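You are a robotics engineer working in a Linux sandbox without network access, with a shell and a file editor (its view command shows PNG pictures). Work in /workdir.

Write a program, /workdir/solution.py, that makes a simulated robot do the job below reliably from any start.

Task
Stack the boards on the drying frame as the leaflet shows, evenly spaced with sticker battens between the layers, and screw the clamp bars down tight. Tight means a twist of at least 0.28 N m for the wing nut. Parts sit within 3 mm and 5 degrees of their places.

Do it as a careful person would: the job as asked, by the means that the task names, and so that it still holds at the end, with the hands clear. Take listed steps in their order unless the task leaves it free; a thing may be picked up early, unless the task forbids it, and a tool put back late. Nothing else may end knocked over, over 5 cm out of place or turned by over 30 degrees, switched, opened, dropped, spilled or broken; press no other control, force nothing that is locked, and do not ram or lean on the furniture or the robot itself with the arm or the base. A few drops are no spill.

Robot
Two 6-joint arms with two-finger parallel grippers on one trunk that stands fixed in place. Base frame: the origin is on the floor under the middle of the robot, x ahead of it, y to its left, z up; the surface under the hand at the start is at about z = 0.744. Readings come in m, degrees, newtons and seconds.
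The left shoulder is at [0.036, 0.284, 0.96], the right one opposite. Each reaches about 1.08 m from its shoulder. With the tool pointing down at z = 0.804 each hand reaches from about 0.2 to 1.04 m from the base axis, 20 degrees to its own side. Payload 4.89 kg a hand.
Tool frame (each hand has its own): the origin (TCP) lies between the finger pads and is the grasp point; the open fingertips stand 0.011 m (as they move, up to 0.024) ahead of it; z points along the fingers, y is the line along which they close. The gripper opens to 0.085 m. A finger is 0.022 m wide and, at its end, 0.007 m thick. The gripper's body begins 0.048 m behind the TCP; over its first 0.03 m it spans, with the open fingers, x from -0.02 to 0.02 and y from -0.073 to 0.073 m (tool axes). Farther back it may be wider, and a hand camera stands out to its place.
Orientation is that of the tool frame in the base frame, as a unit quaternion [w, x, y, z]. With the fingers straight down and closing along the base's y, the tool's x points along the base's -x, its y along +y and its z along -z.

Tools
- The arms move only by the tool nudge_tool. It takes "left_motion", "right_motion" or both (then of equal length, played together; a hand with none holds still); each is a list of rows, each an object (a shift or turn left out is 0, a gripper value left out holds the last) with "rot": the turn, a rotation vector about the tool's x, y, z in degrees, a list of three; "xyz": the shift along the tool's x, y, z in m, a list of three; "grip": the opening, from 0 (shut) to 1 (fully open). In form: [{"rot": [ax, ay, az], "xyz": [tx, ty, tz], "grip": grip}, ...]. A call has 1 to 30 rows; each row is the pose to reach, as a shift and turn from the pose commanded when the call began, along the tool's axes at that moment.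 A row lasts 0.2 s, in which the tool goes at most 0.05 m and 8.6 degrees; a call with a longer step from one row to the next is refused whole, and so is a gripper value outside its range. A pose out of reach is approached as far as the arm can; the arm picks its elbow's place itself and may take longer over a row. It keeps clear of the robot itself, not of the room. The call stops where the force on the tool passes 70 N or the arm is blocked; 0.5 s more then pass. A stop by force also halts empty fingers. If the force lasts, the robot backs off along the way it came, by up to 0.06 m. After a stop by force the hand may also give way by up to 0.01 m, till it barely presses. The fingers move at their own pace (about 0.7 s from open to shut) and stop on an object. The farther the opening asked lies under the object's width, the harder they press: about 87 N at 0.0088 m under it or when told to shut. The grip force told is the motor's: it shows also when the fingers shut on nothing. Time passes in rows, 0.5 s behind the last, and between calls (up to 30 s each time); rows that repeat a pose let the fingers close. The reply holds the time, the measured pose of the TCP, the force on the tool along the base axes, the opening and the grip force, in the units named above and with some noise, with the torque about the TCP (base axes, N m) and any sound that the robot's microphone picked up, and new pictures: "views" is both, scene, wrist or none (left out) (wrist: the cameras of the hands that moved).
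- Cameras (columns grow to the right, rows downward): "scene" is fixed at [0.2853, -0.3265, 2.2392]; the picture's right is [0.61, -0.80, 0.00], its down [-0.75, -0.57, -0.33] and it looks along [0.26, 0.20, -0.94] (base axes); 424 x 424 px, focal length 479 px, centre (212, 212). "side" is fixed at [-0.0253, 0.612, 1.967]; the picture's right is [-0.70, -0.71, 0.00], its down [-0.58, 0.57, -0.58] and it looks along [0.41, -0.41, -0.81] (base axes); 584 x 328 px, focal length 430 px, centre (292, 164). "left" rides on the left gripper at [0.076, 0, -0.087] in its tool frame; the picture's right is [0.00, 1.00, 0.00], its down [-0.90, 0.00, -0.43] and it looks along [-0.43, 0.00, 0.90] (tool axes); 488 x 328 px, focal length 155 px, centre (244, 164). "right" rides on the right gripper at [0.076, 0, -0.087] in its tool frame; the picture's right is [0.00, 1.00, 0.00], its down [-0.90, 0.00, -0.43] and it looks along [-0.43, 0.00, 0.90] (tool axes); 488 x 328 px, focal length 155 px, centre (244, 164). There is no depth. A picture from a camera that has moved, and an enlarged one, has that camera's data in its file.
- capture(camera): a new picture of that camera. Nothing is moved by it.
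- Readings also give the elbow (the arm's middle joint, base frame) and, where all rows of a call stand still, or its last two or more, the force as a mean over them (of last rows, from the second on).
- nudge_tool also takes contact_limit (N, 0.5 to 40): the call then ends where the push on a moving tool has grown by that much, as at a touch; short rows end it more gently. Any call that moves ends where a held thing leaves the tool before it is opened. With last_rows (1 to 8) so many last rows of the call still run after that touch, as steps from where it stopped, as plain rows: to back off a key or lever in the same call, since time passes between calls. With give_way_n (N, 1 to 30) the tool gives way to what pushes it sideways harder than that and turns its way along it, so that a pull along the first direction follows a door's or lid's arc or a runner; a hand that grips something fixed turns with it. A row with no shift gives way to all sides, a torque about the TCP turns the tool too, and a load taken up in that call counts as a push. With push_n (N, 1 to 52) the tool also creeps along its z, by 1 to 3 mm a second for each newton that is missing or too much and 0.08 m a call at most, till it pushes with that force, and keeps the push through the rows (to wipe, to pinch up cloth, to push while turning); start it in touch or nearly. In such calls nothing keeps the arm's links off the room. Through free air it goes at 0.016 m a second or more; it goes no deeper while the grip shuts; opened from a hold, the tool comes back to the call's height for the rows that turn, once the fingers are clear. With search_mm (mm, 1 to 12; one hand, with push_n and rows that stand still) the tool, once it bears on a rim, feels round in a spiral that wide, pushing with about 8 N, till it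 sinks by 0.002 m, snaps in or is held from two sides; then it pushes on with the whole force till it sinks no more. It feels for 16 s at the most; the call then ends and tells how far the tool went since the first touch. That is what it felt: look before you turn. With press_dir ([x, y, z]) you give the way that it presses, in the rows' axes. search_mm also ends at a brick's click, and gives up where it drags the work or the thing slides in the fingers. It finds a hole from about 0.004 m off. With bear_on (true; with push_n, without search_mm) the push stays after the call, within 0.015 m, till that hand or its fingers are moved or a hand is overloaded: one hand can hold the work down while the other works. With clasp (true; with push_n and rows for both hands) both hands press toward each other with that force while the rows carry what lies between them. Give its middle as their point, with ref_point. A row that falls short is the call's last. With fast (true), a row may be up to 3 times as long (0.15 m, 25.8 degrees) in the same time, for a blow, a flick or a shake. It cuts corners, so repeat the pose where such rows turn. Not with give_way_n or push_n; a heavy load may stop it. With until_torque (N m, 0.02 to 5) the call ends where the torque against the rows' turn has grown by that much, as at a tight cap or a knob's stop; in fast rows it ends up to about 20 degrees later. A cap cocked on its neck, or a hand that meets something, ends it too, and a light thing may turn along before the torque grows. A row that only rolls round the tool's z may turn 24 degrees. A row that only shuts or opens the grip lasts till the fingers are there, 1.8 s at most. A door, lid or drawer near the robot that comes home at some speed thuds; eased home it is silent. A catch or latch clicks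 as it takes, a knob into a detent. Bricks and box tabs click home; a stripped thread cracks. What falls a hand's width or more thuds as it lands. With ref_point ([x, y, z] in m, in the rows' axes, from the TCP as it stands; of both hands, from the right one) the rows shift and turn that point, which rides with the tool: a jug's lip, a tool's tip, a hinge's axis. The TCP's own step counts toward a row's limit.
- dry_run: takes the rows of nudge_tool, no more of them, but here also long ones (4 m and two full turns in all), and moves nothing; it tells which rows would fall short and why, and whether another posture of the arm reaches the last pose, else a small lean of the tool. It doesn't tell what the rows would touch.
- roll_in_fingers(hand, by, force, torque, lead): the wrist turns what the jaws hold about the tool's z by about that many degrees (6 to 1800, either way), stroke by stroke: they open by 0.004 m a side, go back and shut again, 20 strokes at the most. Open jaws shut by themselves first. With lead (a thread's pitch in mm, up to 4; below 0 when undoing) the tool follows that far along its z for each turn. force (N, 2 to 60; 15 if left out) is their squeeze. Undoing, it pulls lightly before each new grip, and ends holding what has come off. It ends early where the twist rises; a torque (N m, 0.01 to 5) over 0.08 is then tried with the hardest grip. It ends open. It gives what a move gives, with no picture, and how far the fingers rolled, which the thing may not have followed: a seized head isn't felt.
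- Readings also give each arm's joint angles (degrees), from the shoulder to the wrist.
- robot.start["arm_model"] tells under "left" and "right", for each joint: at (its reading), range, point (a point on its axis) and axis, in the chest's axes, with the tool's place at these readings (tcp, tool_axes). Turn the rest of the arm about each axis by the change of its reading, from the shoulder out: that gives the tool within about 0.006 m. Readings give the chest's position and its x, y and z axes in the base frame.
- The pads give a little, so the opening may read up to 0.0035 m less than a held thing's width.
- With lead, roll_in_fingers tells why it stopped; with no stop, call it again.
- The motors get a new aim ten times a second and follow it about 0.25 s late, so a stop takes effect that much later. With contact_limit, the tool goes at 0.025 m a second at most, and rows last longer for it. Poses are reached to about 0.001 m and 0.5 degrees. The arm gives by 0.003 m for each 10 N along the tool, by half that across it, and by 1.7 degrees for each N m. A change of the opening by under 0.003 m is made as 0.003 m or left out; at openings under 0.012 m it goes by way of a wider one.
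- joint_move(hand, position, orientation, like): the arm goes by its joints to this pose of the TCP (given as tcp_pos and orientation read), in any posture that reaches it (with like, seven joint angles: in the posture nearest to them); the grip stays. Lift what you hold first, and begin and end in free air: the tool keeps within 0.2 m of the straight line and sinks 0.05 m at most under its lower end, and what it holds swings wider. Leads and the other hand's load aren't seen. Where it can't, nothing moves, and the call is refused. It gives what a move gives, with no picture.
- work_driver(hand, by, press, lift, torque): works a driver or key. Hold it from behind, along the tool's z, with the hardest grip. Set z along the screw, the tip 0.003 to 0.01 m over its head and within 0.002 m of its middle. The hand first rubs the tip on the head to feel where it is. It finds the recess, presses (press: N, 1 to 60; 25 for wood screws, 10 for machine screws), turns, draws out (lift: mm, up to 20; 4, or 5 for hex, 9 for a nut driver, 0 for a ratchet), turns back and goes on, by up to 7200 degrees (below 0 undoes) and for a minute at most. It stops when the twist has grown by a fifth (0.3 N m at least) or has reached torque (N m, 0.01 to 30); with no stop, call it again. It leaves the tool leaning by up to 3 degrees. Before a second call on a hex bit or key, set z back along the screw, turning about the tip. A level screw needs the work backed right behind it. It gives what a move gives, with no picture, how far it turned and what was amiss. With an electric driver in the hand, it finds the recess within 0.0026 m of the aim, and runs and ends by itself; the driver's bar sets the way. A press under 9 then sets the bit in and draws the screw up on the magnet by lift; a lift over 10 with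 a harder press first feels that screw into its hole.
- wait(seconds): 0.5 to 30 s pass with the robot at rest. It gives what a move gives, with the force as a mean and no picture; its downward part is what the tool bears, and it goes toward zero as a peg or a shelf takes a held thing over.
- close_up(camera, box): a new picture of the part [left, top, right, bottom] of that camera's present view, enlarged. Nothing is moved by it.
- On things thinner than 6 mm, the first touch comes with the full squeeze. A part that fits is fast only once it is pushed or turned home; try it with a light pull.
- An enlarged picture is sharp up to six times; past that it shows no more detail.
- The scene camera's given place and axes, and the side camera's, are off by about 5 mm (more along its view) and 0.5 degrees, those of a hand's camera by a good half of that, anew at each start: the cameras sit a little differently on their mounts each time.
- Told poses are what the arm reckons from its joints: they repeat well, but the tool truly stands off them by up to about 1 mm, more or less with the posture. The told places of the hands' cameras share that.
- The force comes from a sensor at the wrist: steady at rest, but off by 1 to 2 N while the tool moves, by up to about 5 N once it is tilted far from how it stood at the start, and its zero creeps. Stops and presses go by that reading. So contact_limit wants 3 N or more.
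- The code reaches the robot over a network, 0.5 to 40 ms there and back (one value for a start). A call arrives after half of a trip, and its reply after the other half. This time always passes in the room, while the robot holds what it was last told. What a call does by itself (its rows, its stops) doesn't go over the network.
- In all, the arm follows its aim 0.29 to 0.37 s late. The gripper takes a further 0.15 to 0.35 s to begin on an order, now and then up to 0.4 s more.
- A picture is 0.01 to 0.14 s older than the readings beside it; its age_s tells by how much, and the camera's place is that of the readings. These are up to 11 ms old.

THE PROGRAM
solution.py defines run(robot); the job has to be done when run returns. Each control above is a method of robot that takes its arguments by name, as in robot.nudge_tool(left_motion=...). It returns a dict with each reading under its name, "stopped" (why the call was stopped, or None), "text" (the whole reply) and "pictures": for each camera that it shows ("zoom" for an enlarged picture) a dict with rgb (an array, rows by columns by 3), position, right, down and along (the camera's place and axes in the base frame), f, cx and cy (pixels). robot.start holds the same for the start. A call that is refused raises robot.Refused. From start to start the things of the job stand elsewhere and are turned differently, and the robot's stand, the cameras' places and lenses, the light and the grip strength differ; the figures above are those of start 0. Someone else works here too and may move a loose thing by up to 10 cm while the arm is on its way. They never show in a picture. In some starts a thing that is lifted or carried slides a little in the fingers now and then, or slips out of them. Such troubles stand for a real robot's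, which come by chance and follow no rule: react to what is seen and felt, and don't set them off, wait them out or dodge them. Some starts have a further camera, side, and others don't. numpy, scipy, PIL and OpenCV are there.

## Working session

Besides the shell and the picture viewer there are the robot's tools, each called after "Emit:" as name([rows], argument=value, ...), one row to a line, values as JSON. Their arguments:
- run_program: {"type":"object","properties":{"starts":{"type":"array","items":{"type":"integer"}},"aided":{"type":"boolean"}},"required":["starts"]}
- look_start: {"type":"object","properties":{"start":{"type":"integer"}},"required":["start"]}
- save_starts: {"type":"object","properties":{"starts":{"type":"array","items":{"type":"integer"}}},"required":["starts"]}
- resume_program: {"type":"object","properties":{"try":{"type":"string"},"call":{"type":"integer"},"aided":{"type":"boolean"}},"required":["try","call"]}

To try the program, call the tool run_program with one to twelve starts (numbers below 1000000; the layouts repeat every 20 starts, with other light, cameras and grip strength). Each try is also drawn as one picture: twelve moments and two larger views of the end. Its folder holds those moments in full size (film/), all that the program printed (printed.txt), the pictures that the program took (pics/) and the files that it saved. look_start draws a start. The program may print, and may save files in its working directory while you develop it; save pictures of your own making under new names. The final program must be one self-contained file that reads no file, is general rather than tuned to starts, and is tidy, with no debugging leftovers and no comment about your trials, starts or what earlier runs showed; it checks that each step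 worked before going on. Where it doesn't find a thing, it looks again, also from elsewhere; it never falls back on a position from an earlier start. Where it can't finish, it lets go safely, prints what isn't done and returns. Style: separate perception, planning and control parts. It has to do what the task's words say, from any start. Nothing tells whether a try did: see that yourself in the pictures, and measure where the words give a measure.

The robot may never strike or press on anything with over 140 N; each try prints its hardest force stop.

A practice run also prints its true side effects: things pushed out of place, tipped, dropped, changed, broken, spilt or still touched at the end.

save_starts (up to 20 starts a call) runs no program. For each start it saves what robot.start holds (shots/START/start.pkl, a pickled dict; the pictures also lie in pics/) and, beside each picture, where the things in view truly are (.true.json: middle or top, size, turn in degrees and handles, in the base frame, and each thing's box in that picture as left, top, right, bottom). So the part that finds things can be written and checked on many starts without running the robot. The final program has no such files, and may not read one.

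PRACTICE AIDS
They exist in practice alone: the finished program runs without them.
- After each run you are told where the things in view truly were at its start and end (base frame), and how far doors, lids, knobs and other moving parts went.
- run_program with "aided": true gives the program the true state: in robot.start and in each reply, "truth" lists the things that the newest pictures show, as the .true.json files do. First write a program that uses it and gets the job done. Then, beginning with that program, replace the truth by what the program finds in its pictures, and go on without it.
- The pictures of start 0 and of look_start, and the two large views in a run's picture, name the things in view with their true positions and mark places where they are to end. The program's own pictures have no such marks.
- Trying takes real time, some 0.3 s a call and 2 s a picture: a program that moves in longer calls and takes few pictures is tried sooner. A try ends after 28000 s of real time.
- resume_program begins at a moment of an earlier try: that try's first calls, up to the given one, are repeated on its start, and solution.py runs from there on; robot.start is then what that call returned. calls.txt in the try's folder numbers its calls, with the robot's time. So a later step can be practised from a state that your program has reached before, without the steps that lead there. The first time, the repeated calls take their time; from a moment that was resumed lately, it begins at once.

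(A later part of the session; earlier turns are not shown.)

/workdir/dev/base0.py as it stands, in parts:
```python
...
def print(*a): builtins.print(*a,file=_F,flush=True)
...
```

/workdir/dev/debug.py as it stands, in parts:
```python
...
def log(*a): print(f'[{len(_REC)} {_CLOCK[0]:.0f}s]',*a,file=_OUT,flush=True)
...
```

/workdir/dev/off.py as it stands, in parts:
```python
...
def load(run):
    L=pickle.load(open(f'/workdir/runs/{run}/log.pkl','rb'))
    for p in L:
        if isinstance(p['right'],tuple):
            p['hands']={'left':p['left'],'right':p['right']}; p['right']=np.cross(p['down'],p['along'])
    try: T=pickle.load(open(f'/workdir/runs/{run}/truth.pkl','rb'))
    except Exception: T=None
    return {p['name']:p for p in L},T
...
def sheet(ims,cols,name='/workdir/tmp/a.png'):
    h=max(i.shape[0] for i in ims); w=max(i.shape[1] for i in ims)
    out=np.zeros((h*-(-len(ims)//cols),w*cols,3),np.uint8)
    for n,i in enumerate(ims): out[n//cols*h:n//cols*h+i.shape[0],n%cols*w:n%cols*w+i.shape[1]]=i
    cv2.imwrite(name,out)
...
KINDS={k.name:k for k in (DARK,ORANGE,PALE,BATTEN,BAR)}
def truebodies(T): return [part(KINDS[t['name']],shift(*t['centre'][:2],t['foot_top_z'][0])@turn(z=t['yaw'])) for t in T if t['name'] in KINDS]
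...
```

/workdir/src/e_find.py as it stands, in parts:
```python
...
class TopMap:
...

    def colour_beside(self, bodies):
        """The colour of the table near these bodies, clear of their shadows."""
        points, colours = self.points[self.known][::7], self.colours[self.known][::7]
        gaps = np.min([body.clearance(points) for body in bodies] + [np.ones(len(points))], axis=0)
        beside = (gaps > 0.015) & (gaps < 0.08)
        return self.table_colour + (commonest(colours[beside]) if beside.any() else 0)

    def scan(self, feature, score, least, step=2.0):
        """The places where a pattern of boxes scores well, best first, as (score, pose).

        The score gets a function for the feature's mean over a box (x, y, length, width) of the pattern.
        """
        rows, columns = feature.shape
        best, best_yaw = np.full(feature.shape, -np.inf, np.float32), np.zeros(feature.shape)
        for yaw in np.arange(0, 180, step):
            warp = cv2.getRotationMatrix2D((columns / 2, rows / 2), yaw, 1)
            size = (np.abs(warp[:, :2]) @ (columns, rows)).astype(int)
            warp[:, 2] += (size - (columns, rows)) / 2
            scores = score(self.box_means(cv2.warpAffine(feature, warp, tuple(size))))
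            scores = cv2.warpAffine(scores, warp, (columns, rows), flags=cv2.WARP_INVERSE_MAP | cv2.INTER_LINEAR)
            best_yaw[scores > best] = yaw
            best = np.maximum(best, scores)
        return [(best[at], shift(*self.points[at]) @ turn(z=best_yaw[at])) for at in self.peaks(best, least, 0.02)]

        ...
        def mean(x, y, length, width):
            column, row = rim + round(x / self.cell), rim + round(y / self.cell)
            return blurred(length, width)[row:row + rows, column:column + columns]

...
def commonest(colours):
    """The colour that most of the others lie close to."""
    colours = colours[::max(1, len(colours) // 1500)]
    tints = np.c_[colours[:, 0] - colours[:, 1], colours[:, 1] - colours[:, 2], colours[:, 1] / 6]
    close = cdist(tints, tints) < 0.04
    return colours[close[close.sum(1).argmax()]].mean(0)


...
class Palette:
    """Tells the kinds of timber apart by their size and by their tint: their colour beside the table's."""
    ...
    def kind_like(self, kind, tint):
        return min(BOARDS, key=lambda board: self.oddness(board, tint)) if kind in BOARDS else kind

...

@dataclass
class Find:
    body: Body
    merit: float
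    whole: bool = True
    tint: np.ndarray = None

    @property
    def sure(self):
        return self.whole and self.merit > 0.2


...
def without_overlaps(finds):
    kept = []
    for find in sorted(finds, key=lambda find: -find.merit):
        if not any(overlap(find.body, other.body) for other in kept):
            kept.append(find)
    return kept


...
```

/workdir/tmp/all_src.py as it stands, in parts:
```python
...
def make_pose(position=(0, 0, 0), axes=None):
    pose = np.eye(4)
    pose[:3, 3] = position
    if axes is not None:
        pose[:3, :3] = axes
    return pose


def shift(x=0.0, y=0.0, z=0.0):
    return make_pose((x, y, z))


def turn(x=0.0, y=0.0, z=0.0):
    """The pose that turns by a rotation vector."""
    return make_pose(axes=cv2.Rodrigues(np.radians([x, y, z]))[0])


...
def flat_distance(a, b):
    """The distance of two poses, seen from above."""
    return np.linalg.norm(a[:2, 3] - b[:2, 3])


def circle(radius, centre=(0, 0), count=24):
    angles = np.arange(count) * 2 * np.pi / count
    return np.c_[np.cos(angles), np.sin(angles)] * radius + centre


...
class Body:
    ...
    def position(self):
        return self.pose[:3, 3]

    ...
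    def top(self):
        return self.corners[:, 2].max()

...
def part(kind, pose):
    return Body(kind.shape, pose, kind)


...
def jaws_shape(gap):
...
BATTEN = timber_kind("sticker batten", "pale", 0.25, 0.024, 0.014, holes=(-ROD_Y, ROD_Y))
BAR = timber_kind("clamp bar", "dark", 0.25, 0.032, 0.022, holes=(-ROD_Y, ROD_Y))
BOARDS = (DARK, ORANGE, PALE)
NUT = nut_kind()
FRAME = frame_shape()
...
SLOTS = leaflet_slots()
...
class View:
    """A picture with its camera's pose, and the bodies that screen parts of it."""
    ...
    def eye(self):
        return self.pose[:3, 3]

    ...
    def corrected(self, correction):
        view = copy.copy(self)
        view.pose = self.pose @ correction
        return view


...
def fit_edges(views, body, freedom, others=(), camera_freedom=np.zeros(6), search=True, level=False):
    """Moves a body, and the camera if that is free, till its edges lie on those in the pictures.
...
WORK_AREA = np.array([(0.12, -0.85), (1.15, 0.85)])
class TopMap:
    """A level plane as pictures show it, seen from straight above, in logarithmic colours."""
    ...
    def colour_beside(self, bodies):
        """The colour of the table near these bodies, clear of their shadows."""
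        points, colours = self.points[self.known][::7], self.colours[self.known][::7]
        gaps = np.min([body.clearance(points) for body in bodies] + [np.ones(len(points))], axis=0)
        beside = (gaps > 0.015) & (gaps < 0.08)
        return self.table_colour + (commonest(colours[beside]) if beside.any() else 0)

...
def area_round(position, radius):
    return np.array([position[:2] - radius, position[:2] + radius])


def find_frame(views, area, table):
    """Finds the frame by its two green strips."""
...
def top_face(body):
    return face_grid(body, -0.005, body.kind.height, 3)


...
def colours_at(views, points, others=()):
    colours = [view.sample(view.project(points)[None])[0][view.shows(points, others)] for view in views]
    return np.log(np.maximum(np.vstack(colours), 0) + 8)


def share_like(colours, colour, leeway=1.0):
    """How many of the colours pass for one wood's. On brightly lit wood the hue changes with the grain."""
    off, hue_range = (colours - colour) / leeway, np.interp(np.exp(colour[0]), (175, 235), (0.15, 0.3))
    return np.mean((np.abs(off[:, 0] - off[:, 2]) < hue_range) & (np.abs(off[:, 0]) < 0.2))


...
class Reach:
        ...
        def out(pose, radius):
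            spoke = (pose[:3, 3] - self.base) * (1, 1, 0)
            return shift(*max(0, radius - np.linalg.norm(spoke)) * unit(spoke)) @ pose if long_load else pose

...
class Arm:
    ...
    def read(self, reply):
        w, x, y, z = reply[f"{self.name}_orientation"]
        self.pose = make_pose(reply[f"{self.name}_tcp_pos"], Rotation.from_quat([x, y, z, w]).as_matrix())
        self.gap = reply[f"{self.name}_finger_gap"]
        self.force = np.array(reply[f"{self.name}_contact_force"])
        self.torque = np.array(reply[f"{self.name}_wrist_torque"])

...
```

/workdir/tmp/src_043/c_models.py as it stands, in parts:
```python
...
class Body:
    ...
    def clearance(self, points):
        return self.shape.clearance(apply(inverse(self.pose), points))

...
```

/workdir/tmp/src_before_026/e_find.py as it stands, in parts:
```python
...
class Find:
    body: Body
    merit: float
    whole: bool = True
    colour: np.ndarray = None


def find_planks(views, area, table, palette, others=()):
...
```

```bash
cd /workdir; ls shots | tr '\n' ' '; ls shots/1000 shots/1000/pics; head -c 900 shots/1000/pics/*left.true.json; grep -n "palette\|Palette\|\.tint" src/*.py | cut -c1-170; sed -n 1,60p src/d_see.py
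```

```text
0 1 10 100 1000 1001 1002 1003 1004 1005 1006 1007 1008 1009 101 1010 1011 1012 1013 1014 1015 1016 1017 1018 1019 102 103 104 105 106 107 108 109 11 110 111 112 113 114 115 116 117 118 119 12 13 14 15 16 17 18 19 2 20 202 21 210 214 215 216 219 22 23 24 25 26 27 28 29 3 30 31 32 33 34 35 36 37 38 39 4 40 41 42 43 44 45 46 47 48 49 5 50 51 52 53 54 55 56 57 58 59 6 7 8 9 shots/1000:
pics
start.pkl

shots/1000/pics:
000_left.json
000_left.png
000_left.true.json
000_right.json
000_right.png
000_right.true.json
000_scene.json
000_scene.png
000_scene.true.json
000_side.json
000_side.png
000_side.true.json
{"time_s": 0.0, "things": [{"name": "drying frame", "centre": [0.654, -0.04, 0.824], "size": [0.3, 0.25, 0.16], "yaw": -84.0, "tilt": 0, "foot_top_z": [0.744, 0.904], "box": [0, 98, 179, 230]}, {"name": "dark board", "centre": [0.386, 0.262, 0.753], "size": [0.3, 0.042, 0.018], "yaw": -79.0, "tilt": 0, "foot_top_z": [0.744, 0.762], "box": [139, 0, 294, 57]}, {"name": "dark board", "centre": [0.67, 0.352, 0.753], "size": [0.3, 0.042, 0.018], "yaw": -80.0, "tilt": 0, "foot_top_z": [0.744, 0.762], "box": [202, 140, 313, 174]}, {"name": "dark board", "centre": [0.496, -0.377, 0.753], "size": [0.3, 0.042, 0.018], "yaw": -81.0, "tilt": 0, "foot_top_z": [0.744, 0.762], "box": [0, 72, 12, 91]}, {"name": "sticker batten", "centre": [0.627, -0.377, 0.751], "size": [0.25, 0.024, 0.014], "yaw": -86.0, "tilt": 0, "foot_top_z": [0.744, 0.758], "box": [0, 136, 36, 148]}, {"name": "sticker batten", "censrc/e_find.py:170:class Palette:
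src/e_find.py:177:        self.tints = {kind: np.array(self.WOODS[kind.wood]) for kind in BOARDS + (BATTEN, BAR)}
src/e_find.py:180:        return np.linalg.norm((tint - self.tints[kind]) / self.SCATTER, axis=-1)
src/e_find.py:187:        rivals = [tint for other, tint in self.tints.items() if other.wood != kind.wood] + [(0, 0, 0), (0, 0, -0.4)]
src/e_find.py:194:            return sum(min(self.oddness(self.kind_like(find.body.kind, find.tint - offset), find.tint - offset), 4)
src/e_find.py:197:        offset = min((find.tint - tint for find in finds for tint in self.tints.values()), key=misfit, default=0)
src/e_find.py:198:        kinds = [self.kind_like(find.body.kind, find.tint - offset) for find in finds]
src/e_find.py:199:        for kind, tint in self.tints.items():
src/e_find.py:200:            own = [find.tint for find, like in zip(finds, kinds) if like is kind]
src/e_find.py:201:            self.tints[kind] = np.median(own + [tint + offset], axis=0)
src/e_find.py:216:def find_planks(views, area, table, palette, others=()):
src/e_find.py:231:                    finds.append(Find(fit.body, merit, whole, colour @ Palette.TINT))
src/e_find.py:232:    table_tint = top.colour_beside([find.body for find in without_overlaps(finds)]) @ Palette.TINT
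src/e_find.py:234:        find.tint = find.tint - table_tint
src/e_find.py:235:        find.body = part(palette.kind_like(find.body.kind, find.tint), find.body.pose)
src/e_find.py:236:    return without_overlaps([find for find in finds if palette.oddness(find.body.kind, find.tint) < 4.5])
src/e_find.py:294:def find_fallen_plank(views, last, area, table, palette, known):
src/e_find.py:297:        return np.float32(palette.suits(kind, colours @ Palette.TINT - table_tint))
src/e_find.py:309:    table_tint = TopMap(views, area, table, 0.0025, known).colour_beside(known) @ Palette.TINT
src/h_scout.py:18:        self.palette = Palette()
src/h_scout.py:45:        finds = find_planks(views, area, bench.table, self.palette, bench.stack)
src/h_scout.py:46:        self.palette.learn([find for find in finds if find.merit > 0.22])
src/h_scout.py:139:            finds = find_planks(views, area, bench.table, self.palette, bench.stack + bench.strays)
src/h_scout.py:216:            find = find_fallen_plank(views, guess, area_round(guess.position, 0.32), bench.table, self.palette, known)


# ======================================================================================
# Perception: fitting models to the edges in pictures
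# ======================================================================================

class View:
    """A picture with its camera's pose, and the bodies that screen parts of it."""

    def __init__(self, picture, correction=np.eye(4), screens=()):
        self.image = cv2.GaussianBlur(picture["rgb"].astype(np.float32), (0, 0), 0.8)
        left, _, right = np.linalg.svd(np.c_[picture["right"], picture["down"], picture["along"]])
        self.pose = make_pose(picture["position"], left @ right) @ correction
        self.focal = picture["f"]
        self.centre = np.array([picture["cx"], picture["cy"]]) - 0.5
        self.size = np.array(self.image.shape[1::-1])
        self.screens = list(screens)

    @property
    def eye(self):
        return self.pose[:3, 3]

    def project(self, points):
        seen = apply(inverse(self.pose), points)
        return seen[:, :2] / np.maximum(seen[:, 2:], 1e-3) * self.focal + self.centre

    def shows(self, points, others=()):
        pixels = self.project(points)
        shown = ((pixels > 3) & (pixels < self.size - 4)).all(1)
        for body, margin in [(screen, 0.003) for screen in self.screens] + [(other, -0.0007) for other in others]:
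            shown[shown] = ~body.hides(points[shown], self.eye, margin)
        return shown

    def covered_by(self, bodies, shade=lambda body: 1.0):
        """A picture that has the shade of the uppermost body at each pixel, and 0 where there is none."""
        cover = np.zeros(self.image.shape[:2], np.float32)
        for body in sorted(bodies, key=lambda body: body.bottom):
            for prism in body.shape.prisms:
                pixels = self.project(apply(body.pose, prism.corners))
                if np.abs(pixels).max() < 5000:
                    cv2.fillConvexPoly(cover, cv2.convexHull(np.int32(np.rint(pixels))), shade(body))
        return cover

    def sample(self, pixels):
        """The colours at a two-dimensional array of pixels."""
        pixels = np.clip(pixels, -1, self.size).astype(np.float32)
        return cv2.remap(self.image, pixels, None, cv2.INTER_CUBIC, borderMode=cv2.BORDER_REPLICATE)

    def corrected(self, correction):
        view = copy.copy(self)
        view.pose = self.pose @ correction
        return view


class EdgeTrace:
    """The picture's contrast across a body's visible edges, and how the edges move with the unknowns.

    The twelve unknowns are a step of the body and a step of the camera, each in units of its freedom.
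    """
    STEP = 0.5
```

Emit:
save_starts(starts=[1020,1021,1022,1023,1024,1025,1026,1027,1028,1029,1030,1031,1032,1033,1034,1035,1036,1037,1038,1039])

```text
shots/1020: start.pkl, pics/000_scene.true.json, pics/000_right.true.json, pics/000_left.true.json, pics/000_side.true.json
shots/1021: start.pkl, pics/000_scene.true.json, pics/000_right.true.json, pics/000_left.true.json, pics/000_side.true.json
shots/1022: start.pkl, pics/000_scene.true.json, pics/000_right.true.json, pics/000_left.true.json, pics/000_side.true.json
shots/1023: start.pkl, pics/000_scene.true.json, pics/000_right.true.json, pics/000_left.true.json, pics/000_side.true.json
shots/1024: start.pkl, pics/000_scene.true.json, pics/000_right.true.json, pics/000_left.true.json, pics/000_side.true.json
shots/1025: start.pkl, pics/000_scene.true.json, pics/000_right.true.json, pics/000_left.true.json, pics/000_side.true.json
shots/1026: start.pkl, pics/000_scene.true.json, pics/000_right.true.json, pics/000_left.true.json, pics/000_side.true.json
shots/1027: start.pkl, pics/000_scene.true.json, pics/000_right.true.json, pics/000_left.true.json, pics/000_side.true.json
shots/1028: start.pkl, pics/000_scene.true.json, pics/000_right.true.json, pics/000_left.true.json, pics/000_side.true.json
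shots/1029: start.pkl, pics/000_scene.true.json, pics/000_right.true.json, pics/000_left.true.json, pics/000_side.true.json
shots/1030: start.pkl, pics/000_scene.true.json, pics/000_right.true.json, pics/000_left.true.json, pics/000_side.true.json
shots/1031: start.pkl, pics/000_scene.true.json, pics/000_right.true.json, pics/000_left.true.json, pics/000_side.true.json
shots/1032: start.pkl, pics/000_scene.true.json, pics/000_right.true.json, pics/000_left.true.json, pics/000_side.true.json
shots/1033: start.pkl, pics/000_scene.true.json, pics/000_right.true.json, pics/000_left.true.json, pics/000_side.true.json
shots/1034: start.pkl, pics/000_scene.true.json, pics/000_right.true.json, pics/000_left.true.json, pics/000_side.true.json
shots/1035: start.pkl, pics/000_scene.true.json, pics/000_right.true.json, pics/000_left.true.json, pics/000_side.true.json
shots/1036: start.pkl, pics/000_scene.true.json, pics/000_right.true.json, pics/000_left.true.json, pics/000_side.true.json
shots/1037: start.pkl, pics/000_scene.true.json, pics/000_right.true.json, pics/000_left.true.json, pics/000_side.true.json
shots/1038: start.pkl, pics/000_scene.true.json, pics/000_right.true.json, pics/000_left.true.json, pics/000_side.true.json
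shots/1039: start.pkl, pics/000_scene.true.json, pics/000_right.true.json, pics/000_left.true.json, pics/000_side.true.json
```

Emit:
save_starts(starts=[1040,1041,1042,1043,1044,1045,1046,1047,1048,1049,1050,1051,1052,1053,1054,1055,1056,1057,1058,1059])

```text
shots/1040: start.pkl, pics/000_scene.true.json, pics/000_right.true.json, pics/000_left.true.json, pics/000_side.true.json
shots/1041: start.pkl, pics/000_scene.true.json, pics/000_right.true.json, pics/000_left.true.json, pics/000_side.true.json
shots/1042: start.pkl, pics/000_scene.true.json, pics/000_right.true.json, pics/000_left.true.json, pics/000_side.true.json
shots/1043: start.pkl, pics/000_scene.true.json, pics/000_right.true.json, pics/000_left.true.json, pics/000_side.true.json
shots/1044: start.pkl, pics/000_scene.true.json, pics/000_right.true.json, pics/000_left.true.json, pics/000_side.true.json
shots/1045: start.pkl, pics/000_scene.true.json, pics/000_right.true.json, pics/000_left.true.json, pics/000_side.true.json
shots/1046: start.pkl, pics/000_scene.true.json, pics/000_right.true.json, pics/000_left.true.json, pics/000_side.true.json
shots/1047: start.pkl, pics/000_scene.true.json, pics/000_right.true.json, pics/000_left.true.json, pics/000_side.true.json
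shots/1048: start.pkl, pics/000_scene.true.json, pics/000_right.true.json, pics/000_left.true.json, pics/000_side.true.json
shots/1049: start.pkl, pics/000_scene.true.json, pics/000_right.true.json, pics/000_left.true.json, pics/000_side.true.json
shots/1050: start.pkl, pics/000_scene.true.json, pics/000_right.true.json, pics/000_left.true.json, pics/000_side.true.json
shots/1051: start.pkl, pics/000_scene.true.json, pics/000_right.true.json, pics/000_left.true.json, pics/000_side.true.json
shots/1052: start.pkl, pics/000_scene.true.json, pics/000_right.true.json, pics/000_left.true.json, pics/000_side.true.json
shots/1053: start.pkl, pics/000_scene.true.json, pics/000_right.true.json, pics/000_left.true.json, pics/000_side.true.json
shots/1054: start.pkl, pics/000_scene.true.json, pics/000_right.true.json, pics/000_left.true.json, pics/000_side.true.json
shots/1055: start.pkl, pics/000_scene.true.json, pics/000_right.true.json, pics/000_left.true.json, pics/000_side.true.json
shots/1056: start.pkl, pics/000_scene.true.json, pics/000_right.true.json, pics/000_left.true.json, pics/000_side.true.json
shots/1057: start.pkl, pics/000_scene.true.json, pics/000_right.true.json, pics/000_left.true.json, pics/000_side.true.json
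shots/1058: start.pkl, pics/000_scene.true.json, pics/000_right.true.json, pics/000_left.true.json, pics/000_side.true.json
shots/1059: start.pkl, pics/000_scene.true.json, pics/000_right.true.json, pics/000_left.true.json, pics/000_side.true.json
```

```bash
cd /workdir && cat > tmp/q26.py <<'E'
exec(open('/workdir/dev/off.py').read())
import json,os
from multiprocessing import Pool
cv2.setNumThreads(1)
def truth(n):
    T={}
    for c in('scene','side','left','right'):
        f=f'/workdir/shots/{n}/pics/000_{c}.true.json'
        if os.path.exists(f):
            for t in json.load(open(f))['things']: T[tuple(t['centre'])]=t
    return list(T.values())
def job(n):
    S=pickle.load(open(f'/workdir/shots/{n}/start.pkl','rb')); T=truth(n); B=truebodies(T); table=B[0].position[2]; out={}
    fr=[t for t in T if t['name']=='drying frame'][0]; F=Body(FRAME,shift(*fr['centre'][:2],table)@turn(z=fr['yaw']))
    for c in('scene','left','right'):
        p=S['pictures'][c]; sc=[]
        if c!='scene':
            w,x,y,z=S[c+'_orientation']; sc=[Body(jaws_shape(0.085),make_pose(S[c+'_tcp_pos'],Rotation.from_quat([x,y,z,w]).as_matrix()))]
        v=View(p,screens=sc)
        if c=='scene':
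            f=find_frame([v],area_round(F.position,0.25),table)
            if f and flat_distance(f.body.pose,F.pose)<0.04: v=v.corrected(shift(*(v.pose[:3,:3].T@(F.position-f.body.position))))
        L=[]
        for b in B:
            if c!='scene' and np.linalg.norm(b.position[:2]-v.eye[:2])>0.4: continue
            fit=fit_edges([v],b,(0.003,0.002,0,0,0,0.8),[F]); cs=colours_at([v],top_face(fit.body),[F])
            if len(cs)<0.6*len(top_face(b)) or fit.support<0.6: continue
            m=np.median(cs,0)
            if share_like(cs,m)>0.8: L.append((b.kind.name,m,fit.body))
        if L:
            area=WORK_AREA if c=='scene' else area_round(v.eye,0.35)
            tc=TopMap([v],area,table+0.017,0.004,[F]).colour_beside([x[2] for x in L])
            out[c]=dict(finds=[x[:2] for x in L],table=tc,white=np.percentile(v.image.reshape(-1,3),99.9,axis=0))
    return n,out
with Pool(2) as P: D=dict(P.map(job,sorted(os.listdir('/workdir/shots')),1))
pickle.dump(D,open('/workdir/tmp/coldata.pkl','wb')); print(len(D))
E
time OMP_NUM_THREADS=1 OPENBLAS_NUM_THREADS=1 python3 tmp/q26.py; cat > tmp/q27.py <<'E'
import pickle,numpy as np,cv2
D=pickle.load(open('/workdir/tmp/coldata.pkl','rb'))
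col={'dark board':(30,60,120),'orange board':(0,140,255),'pale board':(0,200,200),'sticker batten':(200,100,0),'clamp bar':(200,0,200)}
im=np.full((520,1500,3),255,np.uint8)
for n,o in D.items():
    for c,d in o.items():
        for ch in range(3):
            X=lambda t:int(ch*500+(t-4.2)*340); Y=lambda t:int(510-(t-3.7)*265)
            for k,m in d['finds']: cv2.circle(im,(X(d['table'][ch]),Y(m[ch])),1,col[k],-1)
            cv2.circle(im,(X(d['table'][ch]),Y(np.log(d['white'][ch]+8))),1,(0,0,0),-1)
            cv2.line(im,(X(4.2),Y(4.2)),(X(5.57),Y(5.57)),(150,150,150)); cv2.line(im,(X(4.2),Y(5.572)),(X(5.57),Y(5.572)),(150,150,150))
cv2.imwrite('/workdir/tmp/a.png',im)
for k in col:
    A=np.array([m-d['table'] for o in D.values() for d in o.values() for kk,m in d['finds'] if kk==k and d['table'][0]<5.0]); print(k,len(A),np.median(A,0).round(2),(A@np.array([[1,1,1],[0,-1,0],[-1,0,0]])).std(0).round(3))
E
python3 tmp/q27.py
```

```text
146
dark board 403 [-0.03 -0.26 -0.39] [0.066 0.04  0.106]
orange board 450 [0.46 0.27 0.03] [0.076 0.038 0.098]
pale board 472 [0.48 0.48 0.39] [0.042 0.025 0.1  ]
sticker batten 580 [0.45 0.46 0.36] [0.045 0.024 0.095]
clamp bar 211 [-0.06 -0.29 -0.39] [0.072 0.029 0.103]
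real	1m19.177s
user	2m31.438s
sys	0m1.856s
```

View /workdir/tmp/a.png

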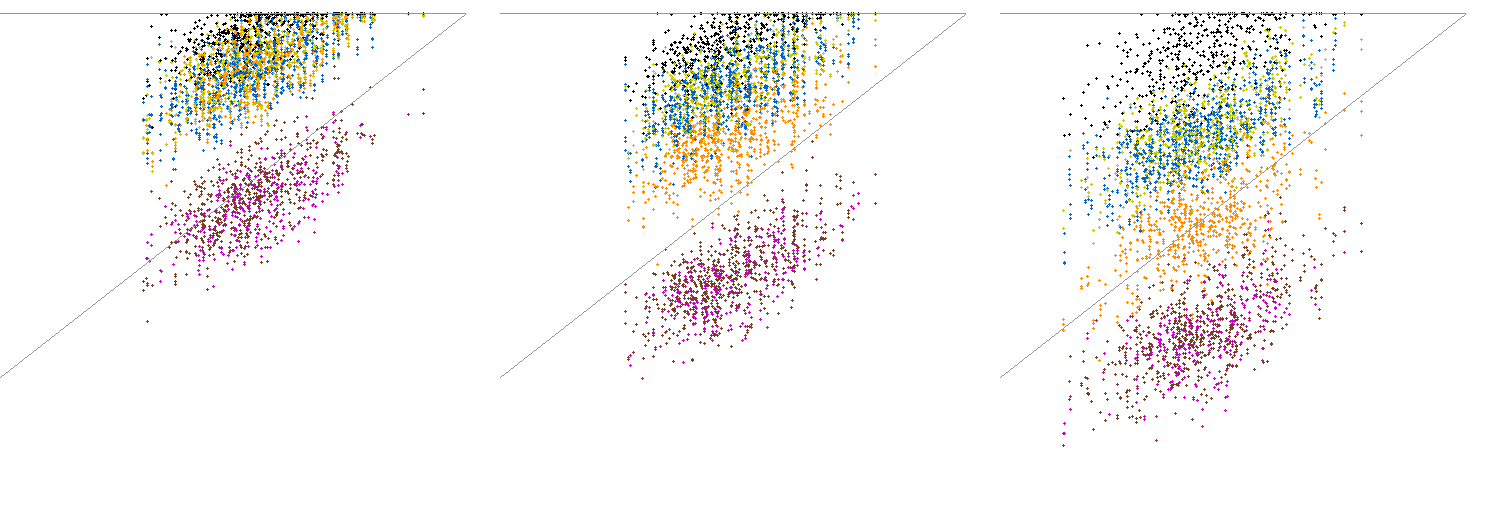

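```bash
cd /workdir && python3 - <<'E'
import re
def sub(f,a,b):
    s=open(f).read(); assert s.count(a)==1,(f,a,s.count(a)); open(f,'w').write(s.replace(a,b))
e='src/e_find.py'
s=open(e).read(); a=s.index('class Palette:'); b=s.index('@dataclass\nclass Find')
open('tmp/oldpal.py','w').write(s[a:b].replace('class Palette','class OldPalette'))
s=s[:a]+'''class Palette:
    """Tells the kinds of timber apart by their size and by their tint: their colour less the table's."""
    WOODS = {"dark": (-0.04, -0.27, -0.39), "orange": (0.46, 0.27, 0.02), "pale": (0.47, 0.47, 0.37)}
    TRAITS = np.array([[1, 1, 1], [0, -1, 0], [-1, 0, 0]])  # red less blue, red less green, red
    SCATTER = np.array([0.09, 0.04, 0.11])
    WHITE = np.log(254 + 8)

    def __init__(self):
        self.tints = {kind: np.array(self.WOODS[kind.wood]) for kind in BOARDS + (BATTEN, BAR)}

    def colour(self, kind, table_colour):
        """How a camera that sees the table in this colour sees the kind: no brighter than white."""
        return np.minimum(table_colour + self.tints[kind], self.WHITE)

    def distance(self, colours, colour):
        return np.linalg.norm((colours - colour) @ self.TRAITS / self.SCATTER, axis=-1)

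    def oddness(self, kind, colours, table_colour):
        return self.distance(colours, self.colour(kind, table_colour))

    def match(self, find, offset=0.0):
        """The likeliest kind of a find's size, and how odd its colour is for that."""
        kinds = BOARDS if find.body.kind in BOARDS else [find.body.kind]
        return min(((kind, self.oddness(kind, find.colour, find.table_colour + offset)) for kind in kinds),
                   key=lambda match: match[1])

    def suits(self, kind, colours, table_colour):
        """Which colours are more like the kind's than like other wood's, or the table's in light and shade."""
        rivals = [self.colour(other, table_colour) for other in self.tints if other.wood != kind.wood]
        limit = np.min([self.distance(colours, rival) for rival in rivals + [table_colour, table_colour - 0.4]], axis=0)
        return self.oddness(kind, colours, table_colour) < np.minimum(limit, 5)

    def learn(self, finds):
        """Shifts all tints together till they suit the finds, and then each kind's to suit its own finds."""
        def error(find, kind):
            return find.colour - self.colour(kind, find.table_colour)

        offset = min((error(find, kind) for find in finds for kind in self.tints), default=0.0,
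                     key=lambda offset: sum(min(self.match(find, offset)[1], 4) for find in finds))
        self.tints = {kind: tint + offset for kind, tint in self.tints.items()}
        kinds = [self.match(find)[0] for find in finds]
        for kind, tint in self.tints.items():
            own = [error(find, kind) for find, like in zip(finds, kinds) if like is kind]
            tint += np.median(own + [np.zeros(3)], axis=0)


'''+s[b:]
open(e,'w').write(s)
sub(e,'''    tint: np.ndarray = None
''','''    colour: np.ndarray = None
    table_colour: np.ndarray = None
''')
sub(e,'''whole, colour @ Palette.TINT))
    table_tint = top.colour_beside([find.body for find in without_overlaps(finds)]) @ Palette.TINT
    for find in finds:
        find.tint = find.tint - table_tint
        find.body = part(palette.kind_like(find.body.kind, find.tint), find.body.pose)
    return without_overlaps([find for find in finds if palette.oddness(find.body.kind, find.tint) < 4.5])
''','''whole, colour))
    table_colour = top.colour_beside([find.body for find in without_overlaps(finds)])
    for find in finds:
        find.table_colour = table_colour
        find.body = part(palette.match(find)[0], find.body.pose)
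    return without_overlaps([find for find in finds if palette.match(find)[1] < 4.5])
''')
sub(e,'palette.suits(kind, colours @ Palette.TINT - table_tint)','palette.suits(kind, colours, table_colour)')
sub(e,'table_tint = TopMap(views, area, table, 0.0025, known).colour_beside(known) @ Palette.TINT','table_colour = TopMap(views, area, table, 0.0025, known).colour_beside(known)')
E
cat > tmp/q28.py <<'E'
exec(open('/workdir/dev/off.py').read()); exec(open('/workdir/tmp/oldpal.py').read())
D=pickle.load(open('/workdir/tmp/coldata.pkl','rb')); W=np.log(263)
def mk(d,g):
    out=[]
    for k,m in d['finds']:
        f=Find(part(KINDS[k],np.eye(4)),1,True,np.minimum(m+g,W),np.minimum(d['table']+g,W)); f.tint=(f.colour-f.table_colour)@OldPalette.TINT; out.append(f)
    return out
for gs,gh in((0,0),(0,0.2),(0.2,0),(0.2,0.2),(0.35,0),(0,0.35)):
    res={'old':[],'new':[]}
    for n,o in D.items():
        po,pn=OldPalette(),Palette(); F=mk(o['scene'],gs); po.learn(F); pn.learn(F)
        for c in('left','right'):
            for f in mk(o[c],gh) if c in o else []:
                k=f.body.kind
                for name,od in(('old',lambda k:po.oddness(k,f.tint)),('new',lambda k:pn.oddness(k,f.colour,f.table_colour))):
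                    res[name].append((od(k),min(od(b) for b in BOARDS if b is not k)-od(k) if k in BOARDS else 9,int(n)))
    for name,r in res.items():
        r=np.array(r); print(gs,gh,name,len(r),'odd max %.1f >3.5: %d >4.5: %d | margin min %.1f <1: %d <0: %d'%(r[:,0].max(),(r[:,0]>3.5).sum(),(r[:,0]>4.5).sum(),r[:,1].min(),(r[:,1]<1).sum(),(r[:,1]<0).sum()),sorted(set(r[(r[:,0]>3.5)|(r[:,1]<1),2].astype(int).tolist()))[:8])
E
python3 tmp/q28.py
```

```text
0 0 old 1757 odd max 5.6 >3.5: 7 >4.5: 3 | margin min -4.0 <1: 12 <0: 5 [100, 119, 214, 215, 1001, 1010, 1019, 1026]
0 0 new 1757 odd max 6.7 >3.5: 4 >4.5: 2 | margin min -5.9 <1: 6 <0: 5 [49, 1001, 1019]
0 0.2 old 1757 odd max 8.2 >3.5: 147 >4.5: 68 | margin min -5.1 <1: 76 <0: 63 [2, 5, 11, 13, 15, 16, 17, 24]
0 0.2 new 1757 odd max 4.7 >3.5: 5 >4.5: 1 | margin min -3.1 <1: 7 <0: 6 [15, 49, 115, 1001, 1005, 1019, 1045]
0.2 0 old 1757 odd max 6.2 >3.5: 54 >4.5: 11 | margin min -4.6 <1: 57 <0: 29 [30, 37, 44, 49, 50, 56, 100, 108]
0.2 0 new 1757 odd max 4.4 >3.5: 5 >4.5: 0 | margin min -3.1 <1: 4 <0: 1 [49, 100, 119, 1001, 1010]
0.2 0.2 old 1757 odd max 7.4 >3.5: 92 >4.5: 33 | margin min -6.1 <1: 74 <0: 51 [5, 11, 12, 13, 15, 16, 17, 24]
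0.2 0.2 new 1757 odd max 4.7 >3.5: 6 >4.5: 1 | margin min -3.1 <1: 10 <0: 4 [15, 37, 49, 100, 115, 119, 1001, 1005]
0.35 0 old 1757 odd max 8.0 >3.5: 432 >4.5: 205 | margin min -4.9 <1: 229 <0: 163 [0, 1, 3, 7, 8, 9, 10, 11]
0.35 0 new 1757 odd max 4.6 >3.5: 4 >4.5: 1 | margin min -3.1 <1: 2 <0: 1 [30, 49, 1001, 1019]
0 0.35 old 1757 odd max 11.3 >3.5: 497 >4.5: 311 | margin min -5.6 <1: 239 <0: 217 [1, 2, 3, 5, 7, 8, 9, 10]
0 0.35 new 1757 odd max 6.3 >3.5: 12 >4.5: 4 | margin min -5.1 <1: 41 <0: 10 [0, 3, 14, 15, 17, 24, 42, 49]
```

```bash
cd /workdir && cat > tmp/q29.py <<'E'
exec(open('/workdir/tmp/q28.py').read().split('for gs,gh')[0])
for n in sys.argv[1:]:
    o=D[n]; pn=Palette(); pn.learn(mk(o['scene'],0)); print(n,{k.name[:4]:v.round(2).tolist() for k,v in pn.tints.items()})
    for c in o:
        print(' ',c,np.round(np.exp(o[c]['table'])-8),' | '.join(f"{f.body.kind.name[:3]} {np.int32(np.exp(f.colour)-8)} {pn.oddness(f.body.kind,f.colour,f.table_colour):.1f}" for f in mk(o[c],0) if f.body.kind in BOARDS))
sheet([cv2.resize(cv2.imread(f'/workdir/shots/{n}/pics/000_{c}.png'),(488 if c!='scene' else 328,328)) for n in sys.argv[1:] for c in('scene','left','right')],3)
E
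python3 tmp/q29.py 49 1001 1019
```

```text
49 {'dark': [-0.1, -0.42, -0.57], 'oran': [0.4, 0.14, -0.14], 'pale': [0.4, 0.36, 0.22], 'stic': [0.29, 0.22, 0.15], 'clam': [-0.07, -0.38, -0.54]}
  scene [166. 149. 126.] dar [146  92  66] 0.2 | dar [149  95  67] 0.0 | ora [240 168 106] 0.8 | pal [245 216 158] 0.8 | pal [241 216 160] 1.3
  left [176. 162. 140.] dar [158 100  71] 1.0 | ora [252 173 105] 2.0 | ora [250 181 112] 0.6 | ora [243 174 108] 0.9 | pal [251 226 163] 0.9 | pal [243 213 155] 1.5
  right [167. 162. 159.] 
1001 {'dark': [0.17, -0.09, -0.19], 'oran': [0.67, 0.47, 0.26], 'pale': [0.68, 0.67, 0.61], 'stic': [0.64, 0.63, 0.57], 'clam': [0.17, -0.07, -0.15]}
  scene [118. 109.  88.] dar [131  92  66] 0.7 | dar [143  99  71] 0.3 | ora [230 168 108] 0.7 | ora [243 181 118] 0.2 | pal [242 221 167] 0.0 | pal [246 224 173] 0.2
  left [101.  98.  81.] dar [111  79  62] 1.0 | ora [129  94  63] 4.4 | ora [172 129  88] 1.9 | ora [214 161 113] 1.1 | pal [152 140 109] 2.9 | pal [200 186 145] 0.9
  right [96. 88. 74.] dar [126  83  64] 1.3 | pal [214 189 149] 1.0
1019 {'dark': [-0.1, -0.34, -0.41], 'oran': [0.4, 0.2, 0.0], 'pale': [0.46, 0.44, 0.35], 'stic': [0.38, 0.37, 0.3], 'clam': [0.04, -0.2, -0.23]}
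  scene [156. 145. 139.] dar [183 136 115] 2.4 | ora [250 210 165] 2.8 | ora [251 230 185] 5.0 | ora [250 227 180] 4.8 | pal [254 253 238] 2.8 | pal [253 253 234] 2.7
  left [170. 159. 144.] dar [197 144 115] 2.3 | dar [207 154 123] 2.7 | ora [254 245 182] 5.9 | ora [253 250 194] 6.7 | pal [254 254 250] 2.0 | pal [251 250 241] 1.7
  right [123. 117. 107.] dar [154 111  87] 3.1 | pal [249 243 208] 2.4
```

View /workdir/tmp/a.png

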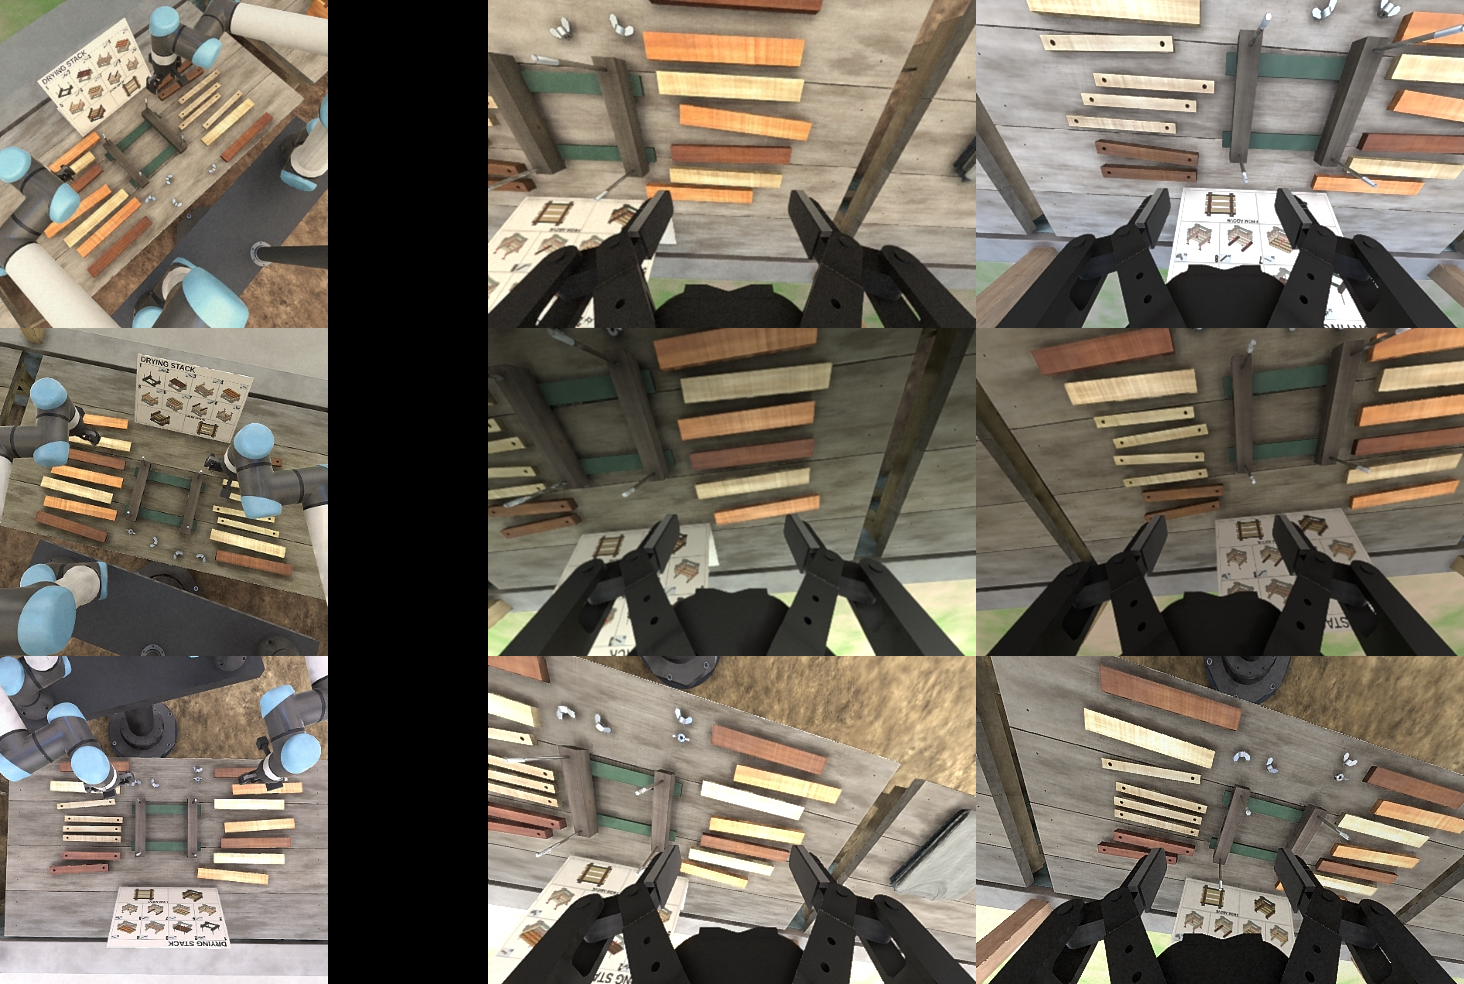

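```bash
cd /workdir && cat src/a_head.py; grep -n "class Kind" -A22 src/c_models.py | head -50; grep -n "^SLOTS\|^BOARDS\|^DARK\|^BATTEN\|^BAR\b" src/*.py; python3 - <<'E'
def sub(f,a,b):
    s=open(f).read(); assert s.count(a)==1,(f,a,s.count(a)); open(f,'w').write(s.replace(a,b))
e='src/e_find.py'
sub(e,'''    def colour_beside(self, bodies):
        """The colour of the table near these bodies, clear of their shadows."""
        points, colours = self.points[self.known][::7], self.colours[self.known][::7]
        gaps = np.min([body.clearance(points) for body in bodies] + [np.ones(len(points))], axis=0)
        beside = (gaps > 0.015) & (gaps < 0.08)
        return self.table_colour + (commonest(colours[beside]) if beside.any() else 0)
''','''    def table_beside(self, bodies):
        """Points of the table near these bodies, clear of their shadows, and the colours there."""
        points, colours = self.points[self.known][::7], self.colours[self.known][::7]
        gaps = np.min([body.clearance(points) for body in bodies] + [np.ones(len(points))], axis=0)
        beside = (gaps > 0.015) & (gaps < 0.08)
        return points[beside], colours[beside] + self.table_colour

    def colour_beside(self, bodies):
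        colours = self.table_beside(bodies)[1]
        return commonest(colours) if len(colours) else self.table_colour

    def colours_beside_each(self, bodies, among):
        """The table's colour in the light that falls on each of the bodies."""
        (points, colours), usual = self.table_beside(among), self.colour_beside(among)
        bare = np.ptp(colours - usual, axis=1) < 0.1
        light = (colours[bare] - usual).mean(1)
        return [usual + np.median([0, *light[body.clearance(points[bare]) < 0.06]]) for body in bodies]
''')
s=open('tmp/q26.py').read()
s=s.replace("tc=TopMap([v],area,table+0.017,0.004,[F]).colour_beside([x[2] for x in L])","tm=TopMap([v],area,table+0.017,0.0025,[F]); Bs=[x[2] for x in L]; tc=tm.colour_beside(Bs)")
s=s.replace("table=tc,","table=tc,local=tm.colours_beside_each(Bs,Bs),")
open('tmp/q26.py','w').write(s)
E
OMP_NUM_THREADS=1 OPENBLAS_NUM_THREADS=1 python3 tmp/q26.py; python3 - <<'E'
import pickle,numpy as np
D=pickle.load(open('/workdir/tmp/coldata.pkl','rb'))
B={'dark board':-.39,'clamp bar':-.39,'orange board':.03,'pale board':.39,'sticker batten':.36}
for w in(0,0.5,0.75,1,1.25):
    r=[]
    for o in D.values():
        x=np.array([m[2]-(w*l+(1-w)*d['table'])[2]-B[k] for d in o.values() for (k,m),l in zip(d['finds'],d['local'])]); r+=list(x-np.median(x))
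    print(w,np.std(r).round(3),np.percentile(r,[0,0.2,1,99,99.8,100]).round(2))
E
```

```text
"""Build the drying stack: boards, sticker battens, clamp bars and wing nuts.

The file has five parts: geometry and models, perception, planning, control, and the job itself.
Lengths are in metres and angles in degrees; a pose is a 4 x 4 matrix.
"""
import copy
import itertools
from collections import Counter
from contextlib import suppress
from dataclasses import dataclass
from functools import lru_cache

import cv2
import numpy as np
from scipy import ndimage
from scipy.linalg import block_diag
from scipy.spatial.distance import cdist
from scipy.spatial.transform import Rotation

24:class Kind:
25-    """A sort of part. Its origin is the middle of its underside; its length runs along x, its width along y."""
26-    name: str
27-    length: float
28-    width: float
29-    height: float
30-    shape: Shape
31-    wood: str = ""
32-
33-
34-@dataclass(eq=False)
35-class Body:
36-    shape: Shape
37-    pose: np.ndarray
38-    kind: Kind = None
39-
40-    @property
41-    def position(self):
42-        return self.pose[:3, 3]
43-
44-    @property
45-    def middle(self):
46-        return apply(self.pose, (0, 0, self.kind.height / 2))
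src/c_models.py:157:DARK, ORANGE, PALE = (timber_kind(f"{wood} board", wood, 0.30, 0.042, 0.018) for wood in ("dark", "orange", "pale"))
src/c_models.py:158:BATTEN = timber_kind("sticker batten", "pale", 0.25, 0.024, 0.014, holes=(-ROD_Y, ROD_Y))
src/c_models.py:159:BAR = timber_kind("clamp bar", "dark", 0.25, 0.032, 0.022, holes=(-ROD_Y, ROD_Y))
src/c_models.py:160:BOARDS = (DARK, ORANGE, PALE)
src/c_models.py:191:SLOTS = leaflet_slots()
146
0 0.073 [-0.42 -0.28 -0.2   0.19  0.23  0.31]
0.5 0.079 [-0.47 -0.28 -0.2   0.2   0.25  0.31]
0.75 0.09 [-0.46 -0.28 -0.2   0.24  0.3   0.37]
1 0.104 [-0.47 -0.3  -0.22  0.29  0.36  0.49]
1.25 0.12 [-0.46 -0.32 -0.24  0.36  0.43  0.61]
```

```bash
cd /workdir && python3 - <<'E'
def sub(f,a,b):
    s=open(f).read(); assert s.count(a)==1,(f,a,s.count(a)); open(f,'w').write(s.replace(a,b))
e='src/e_find.py'
s=open(e).read(); old=open('tmp/src_043/e_find.py').read()
s=s[:s.index('    def table_beside')]+old[old.index('    def colour_beside'):old.index('    def scan(')]+s[s.index('    def scan('):]
a=s.index('class Palette:'); b=s.index('@dataclass\nclass Find')
s=s[:a]+'''class Palette:
    """Tells the kinds of timber apart by their size and by their tint: their colour less the table's."""
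    WOODS = {"dark": (-0.04, -0.27, -0.39), "orange": (0.46, 0.27, 0.02), "pale": (0.47, 0.47, 0.37)}
    TRAITS = np.array([[1, 1, 1], [0, -1, 0], [-1, 0, 0]])  # red less blue, red less green, red
    SCATTER = np.array([0.09, 0.04, 0.11])
    LIGHTS = np.linspace(-0.3, 0.3, 13)  # how much more light a piece may get than the table
    WHITE = np.log(254 + 8)

    def __init__(self):
        self.pieces = [slot.kind for slot in SLOTS if slot.kind is not NUT]
        self.tints = {kind: np.array(self.WOODS[kind.wood]) for kind in self.pieces}

    def colour(self, kind, table_colour):
        """How a camera that sees the table in this colour sees the kind: no brighter than white."""
        return np.minimum(table_colour + self.tints[kind], self.WHITE)

    def distance(self, colours, colour):
        return np.linalg.norm((colours - colour) @ self.TRAITS / self.SCATTER, axis=-1)

    def oddness(self, find, kind, offset=0.0):
        if kind.width != find.body.kind.width:
            return np.inf
        colours = self.colour(kind, find.table_colour + offset + self.LIGHTS[:, None])
        return np.hypot(self.distance(colours, find.colour), self.LIGHTS / 0.08).min()

    def kind_like(self, find):
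        return min(self.tints, key=lambda kind: self.oddness(find, kind))

    def suits(self, kind, colours, table_colour):
        """Which colours are more like the kind's than like other wood's, or the table's in light and shade."""
        rivals = [self.colour(other, table_colour) for other in self.tints if other.wood != kind.wood]
        limit = np.min([self.distance(colours, rival) for rival in rivals + [table_colour, table_colour - 0.4]], axis=0)
        return self.distance(colours, self.colour(kind, table_colour)) < np.minimum(limit, 5)

    def pair_off(self, finds, offset=0.0):
        """Pairs finds with the pieces that the stack takes; returns how well that goes, and the pairs."""
        gains = np.reshape([4 - self.oddness(find, kind, offset) for find in finds for kind in self.pieces],
                           (len(finds), len(self.pieces))).clip(0)
        pairs = [pair for pair in zip(*linear_sum_assignment(gains, maximize=True)) if gains[pair]]
        return sum(gains[pair] for pair in pairs), [(finds[row], self.pieces[column]) for row, column in pairs]

    def learn(self, finds):
        """Shifts all tints together till they suit the finds, and then each kind's to suit its own finds."""
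        def error(find, kind):
            return find.colour - self.colour(kind, find.table_colour)

        offsets = [error(find, kind) for find in finds for kind in self.tints if kind.width == find.body.kind.width]
        offset = max(offsets, key=lambda offset: self.pair_off(finds, offset)[0], default=0.0)
        self.tints = {kind: tint + offset for kind, tint in self.tints.items()}
        pairs = self.pair_off(finds)[1]
        for kind, tint in self.tints.items():
            tint += np.median([error(*pair) for pair in pairs if pair[1] is kind] + [np.zeros(3)], axis=0)


'''+s[b:]
open(e,'w').write(s)
sub(e,'palette.match(find)[0]','palette.kind_like(find)')
sub(e,'palette.match(find)[1] < 4.5','palette.oddness(find, find.body.kind) < 4.5')
sub('src/a_head.py','from scipy.spatial.distance','from scipy.optimize import linear_sum_assignment\nfrom scipy.spatial.distance')
E
sed -i 's/pn.oddness(k,f.colour,f.table_colour)/pn.oddness(f,k)/' tmp/q28.py; sed -i 's/pn.oddness(f.body.kind,f.colour,f.table_colour)/pn.oddness(f,f.body.kind)/' tmp/q29.py; python3 tmp/q28.py | grep new;  python3 tmp/q29.py 1019
```

```text
0 0 new 1757 odd max 3.7 >3.5: 2 >4.5: 0 | margin min -2.4 <1: 6 <0: 1 [49, 101, 215, 1001, 1010]
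0 0.2 new 1757 odd max 3.7 >3.5: 2 >4.5: 0 | margin min -2.4 <1: 12 <0: 1 [15, 49, 101, 103, 115, 1001, 1005, 1010]
0.2 0 new 1757 odd max 3.6 >3.5: 2 >4.5: 0 | margin min -2.4 <1: 6 <0: 1 [12, 49, 101, 119, 1001, 1010]
0.2 0.2 new 1757 odd max 3.5 >3.5: 1 >4.5: 0 | margin min -2.4 <1: 14 <0: 2 [15, 49, 100, 101, 103, 115, 119, 1001]
0.35 0 new 1757 odd max 4.3 >3.5: 2 >4.5: 0 | margin min -2.4 <1: 8 <0: 1 [30, 100, 101, 119, 214, 1001, 1010, 1022]
0 0.35 new 1757 odd max 4.7 >3.5: 4 >4.5: 1 | margin min -2.4 <1: 50 <0: 6 [3, 13, 17, 36, 41, 44, 49, 100]
1019 {'dark': [0.1, -0.12, -0.2], 'stic': [0.47, 0.38, 0.3], 'oran': [0.53, 0.4, 0.22], 'pale': [0.56, 0.55, 0.52], 'clam': [0.05, -0.19, -0.23]}
  scene [155. 144. 138.] dar [183 136 115] 0.7 | ora [250 210 165] 0.7 | ora [251 230 185] 0.7 | ora [250 227 180] 0.6 | pal [254 253 238] 0.0 | pal [253 253 234] 0.2
  left [170. 158. 144.] dar [197 144 115] 0.7 | dar [207 154 123] 0.8 | ora [254 245 182] 0.6 | ora [253 250 194] 0.7 | pal [254 254 250] 0.1 | pal [251 250 241] 0.2
  right [125. 118. 108.] dar [154 111  87] 1.6 | pal [249 243 208] 1.3
```

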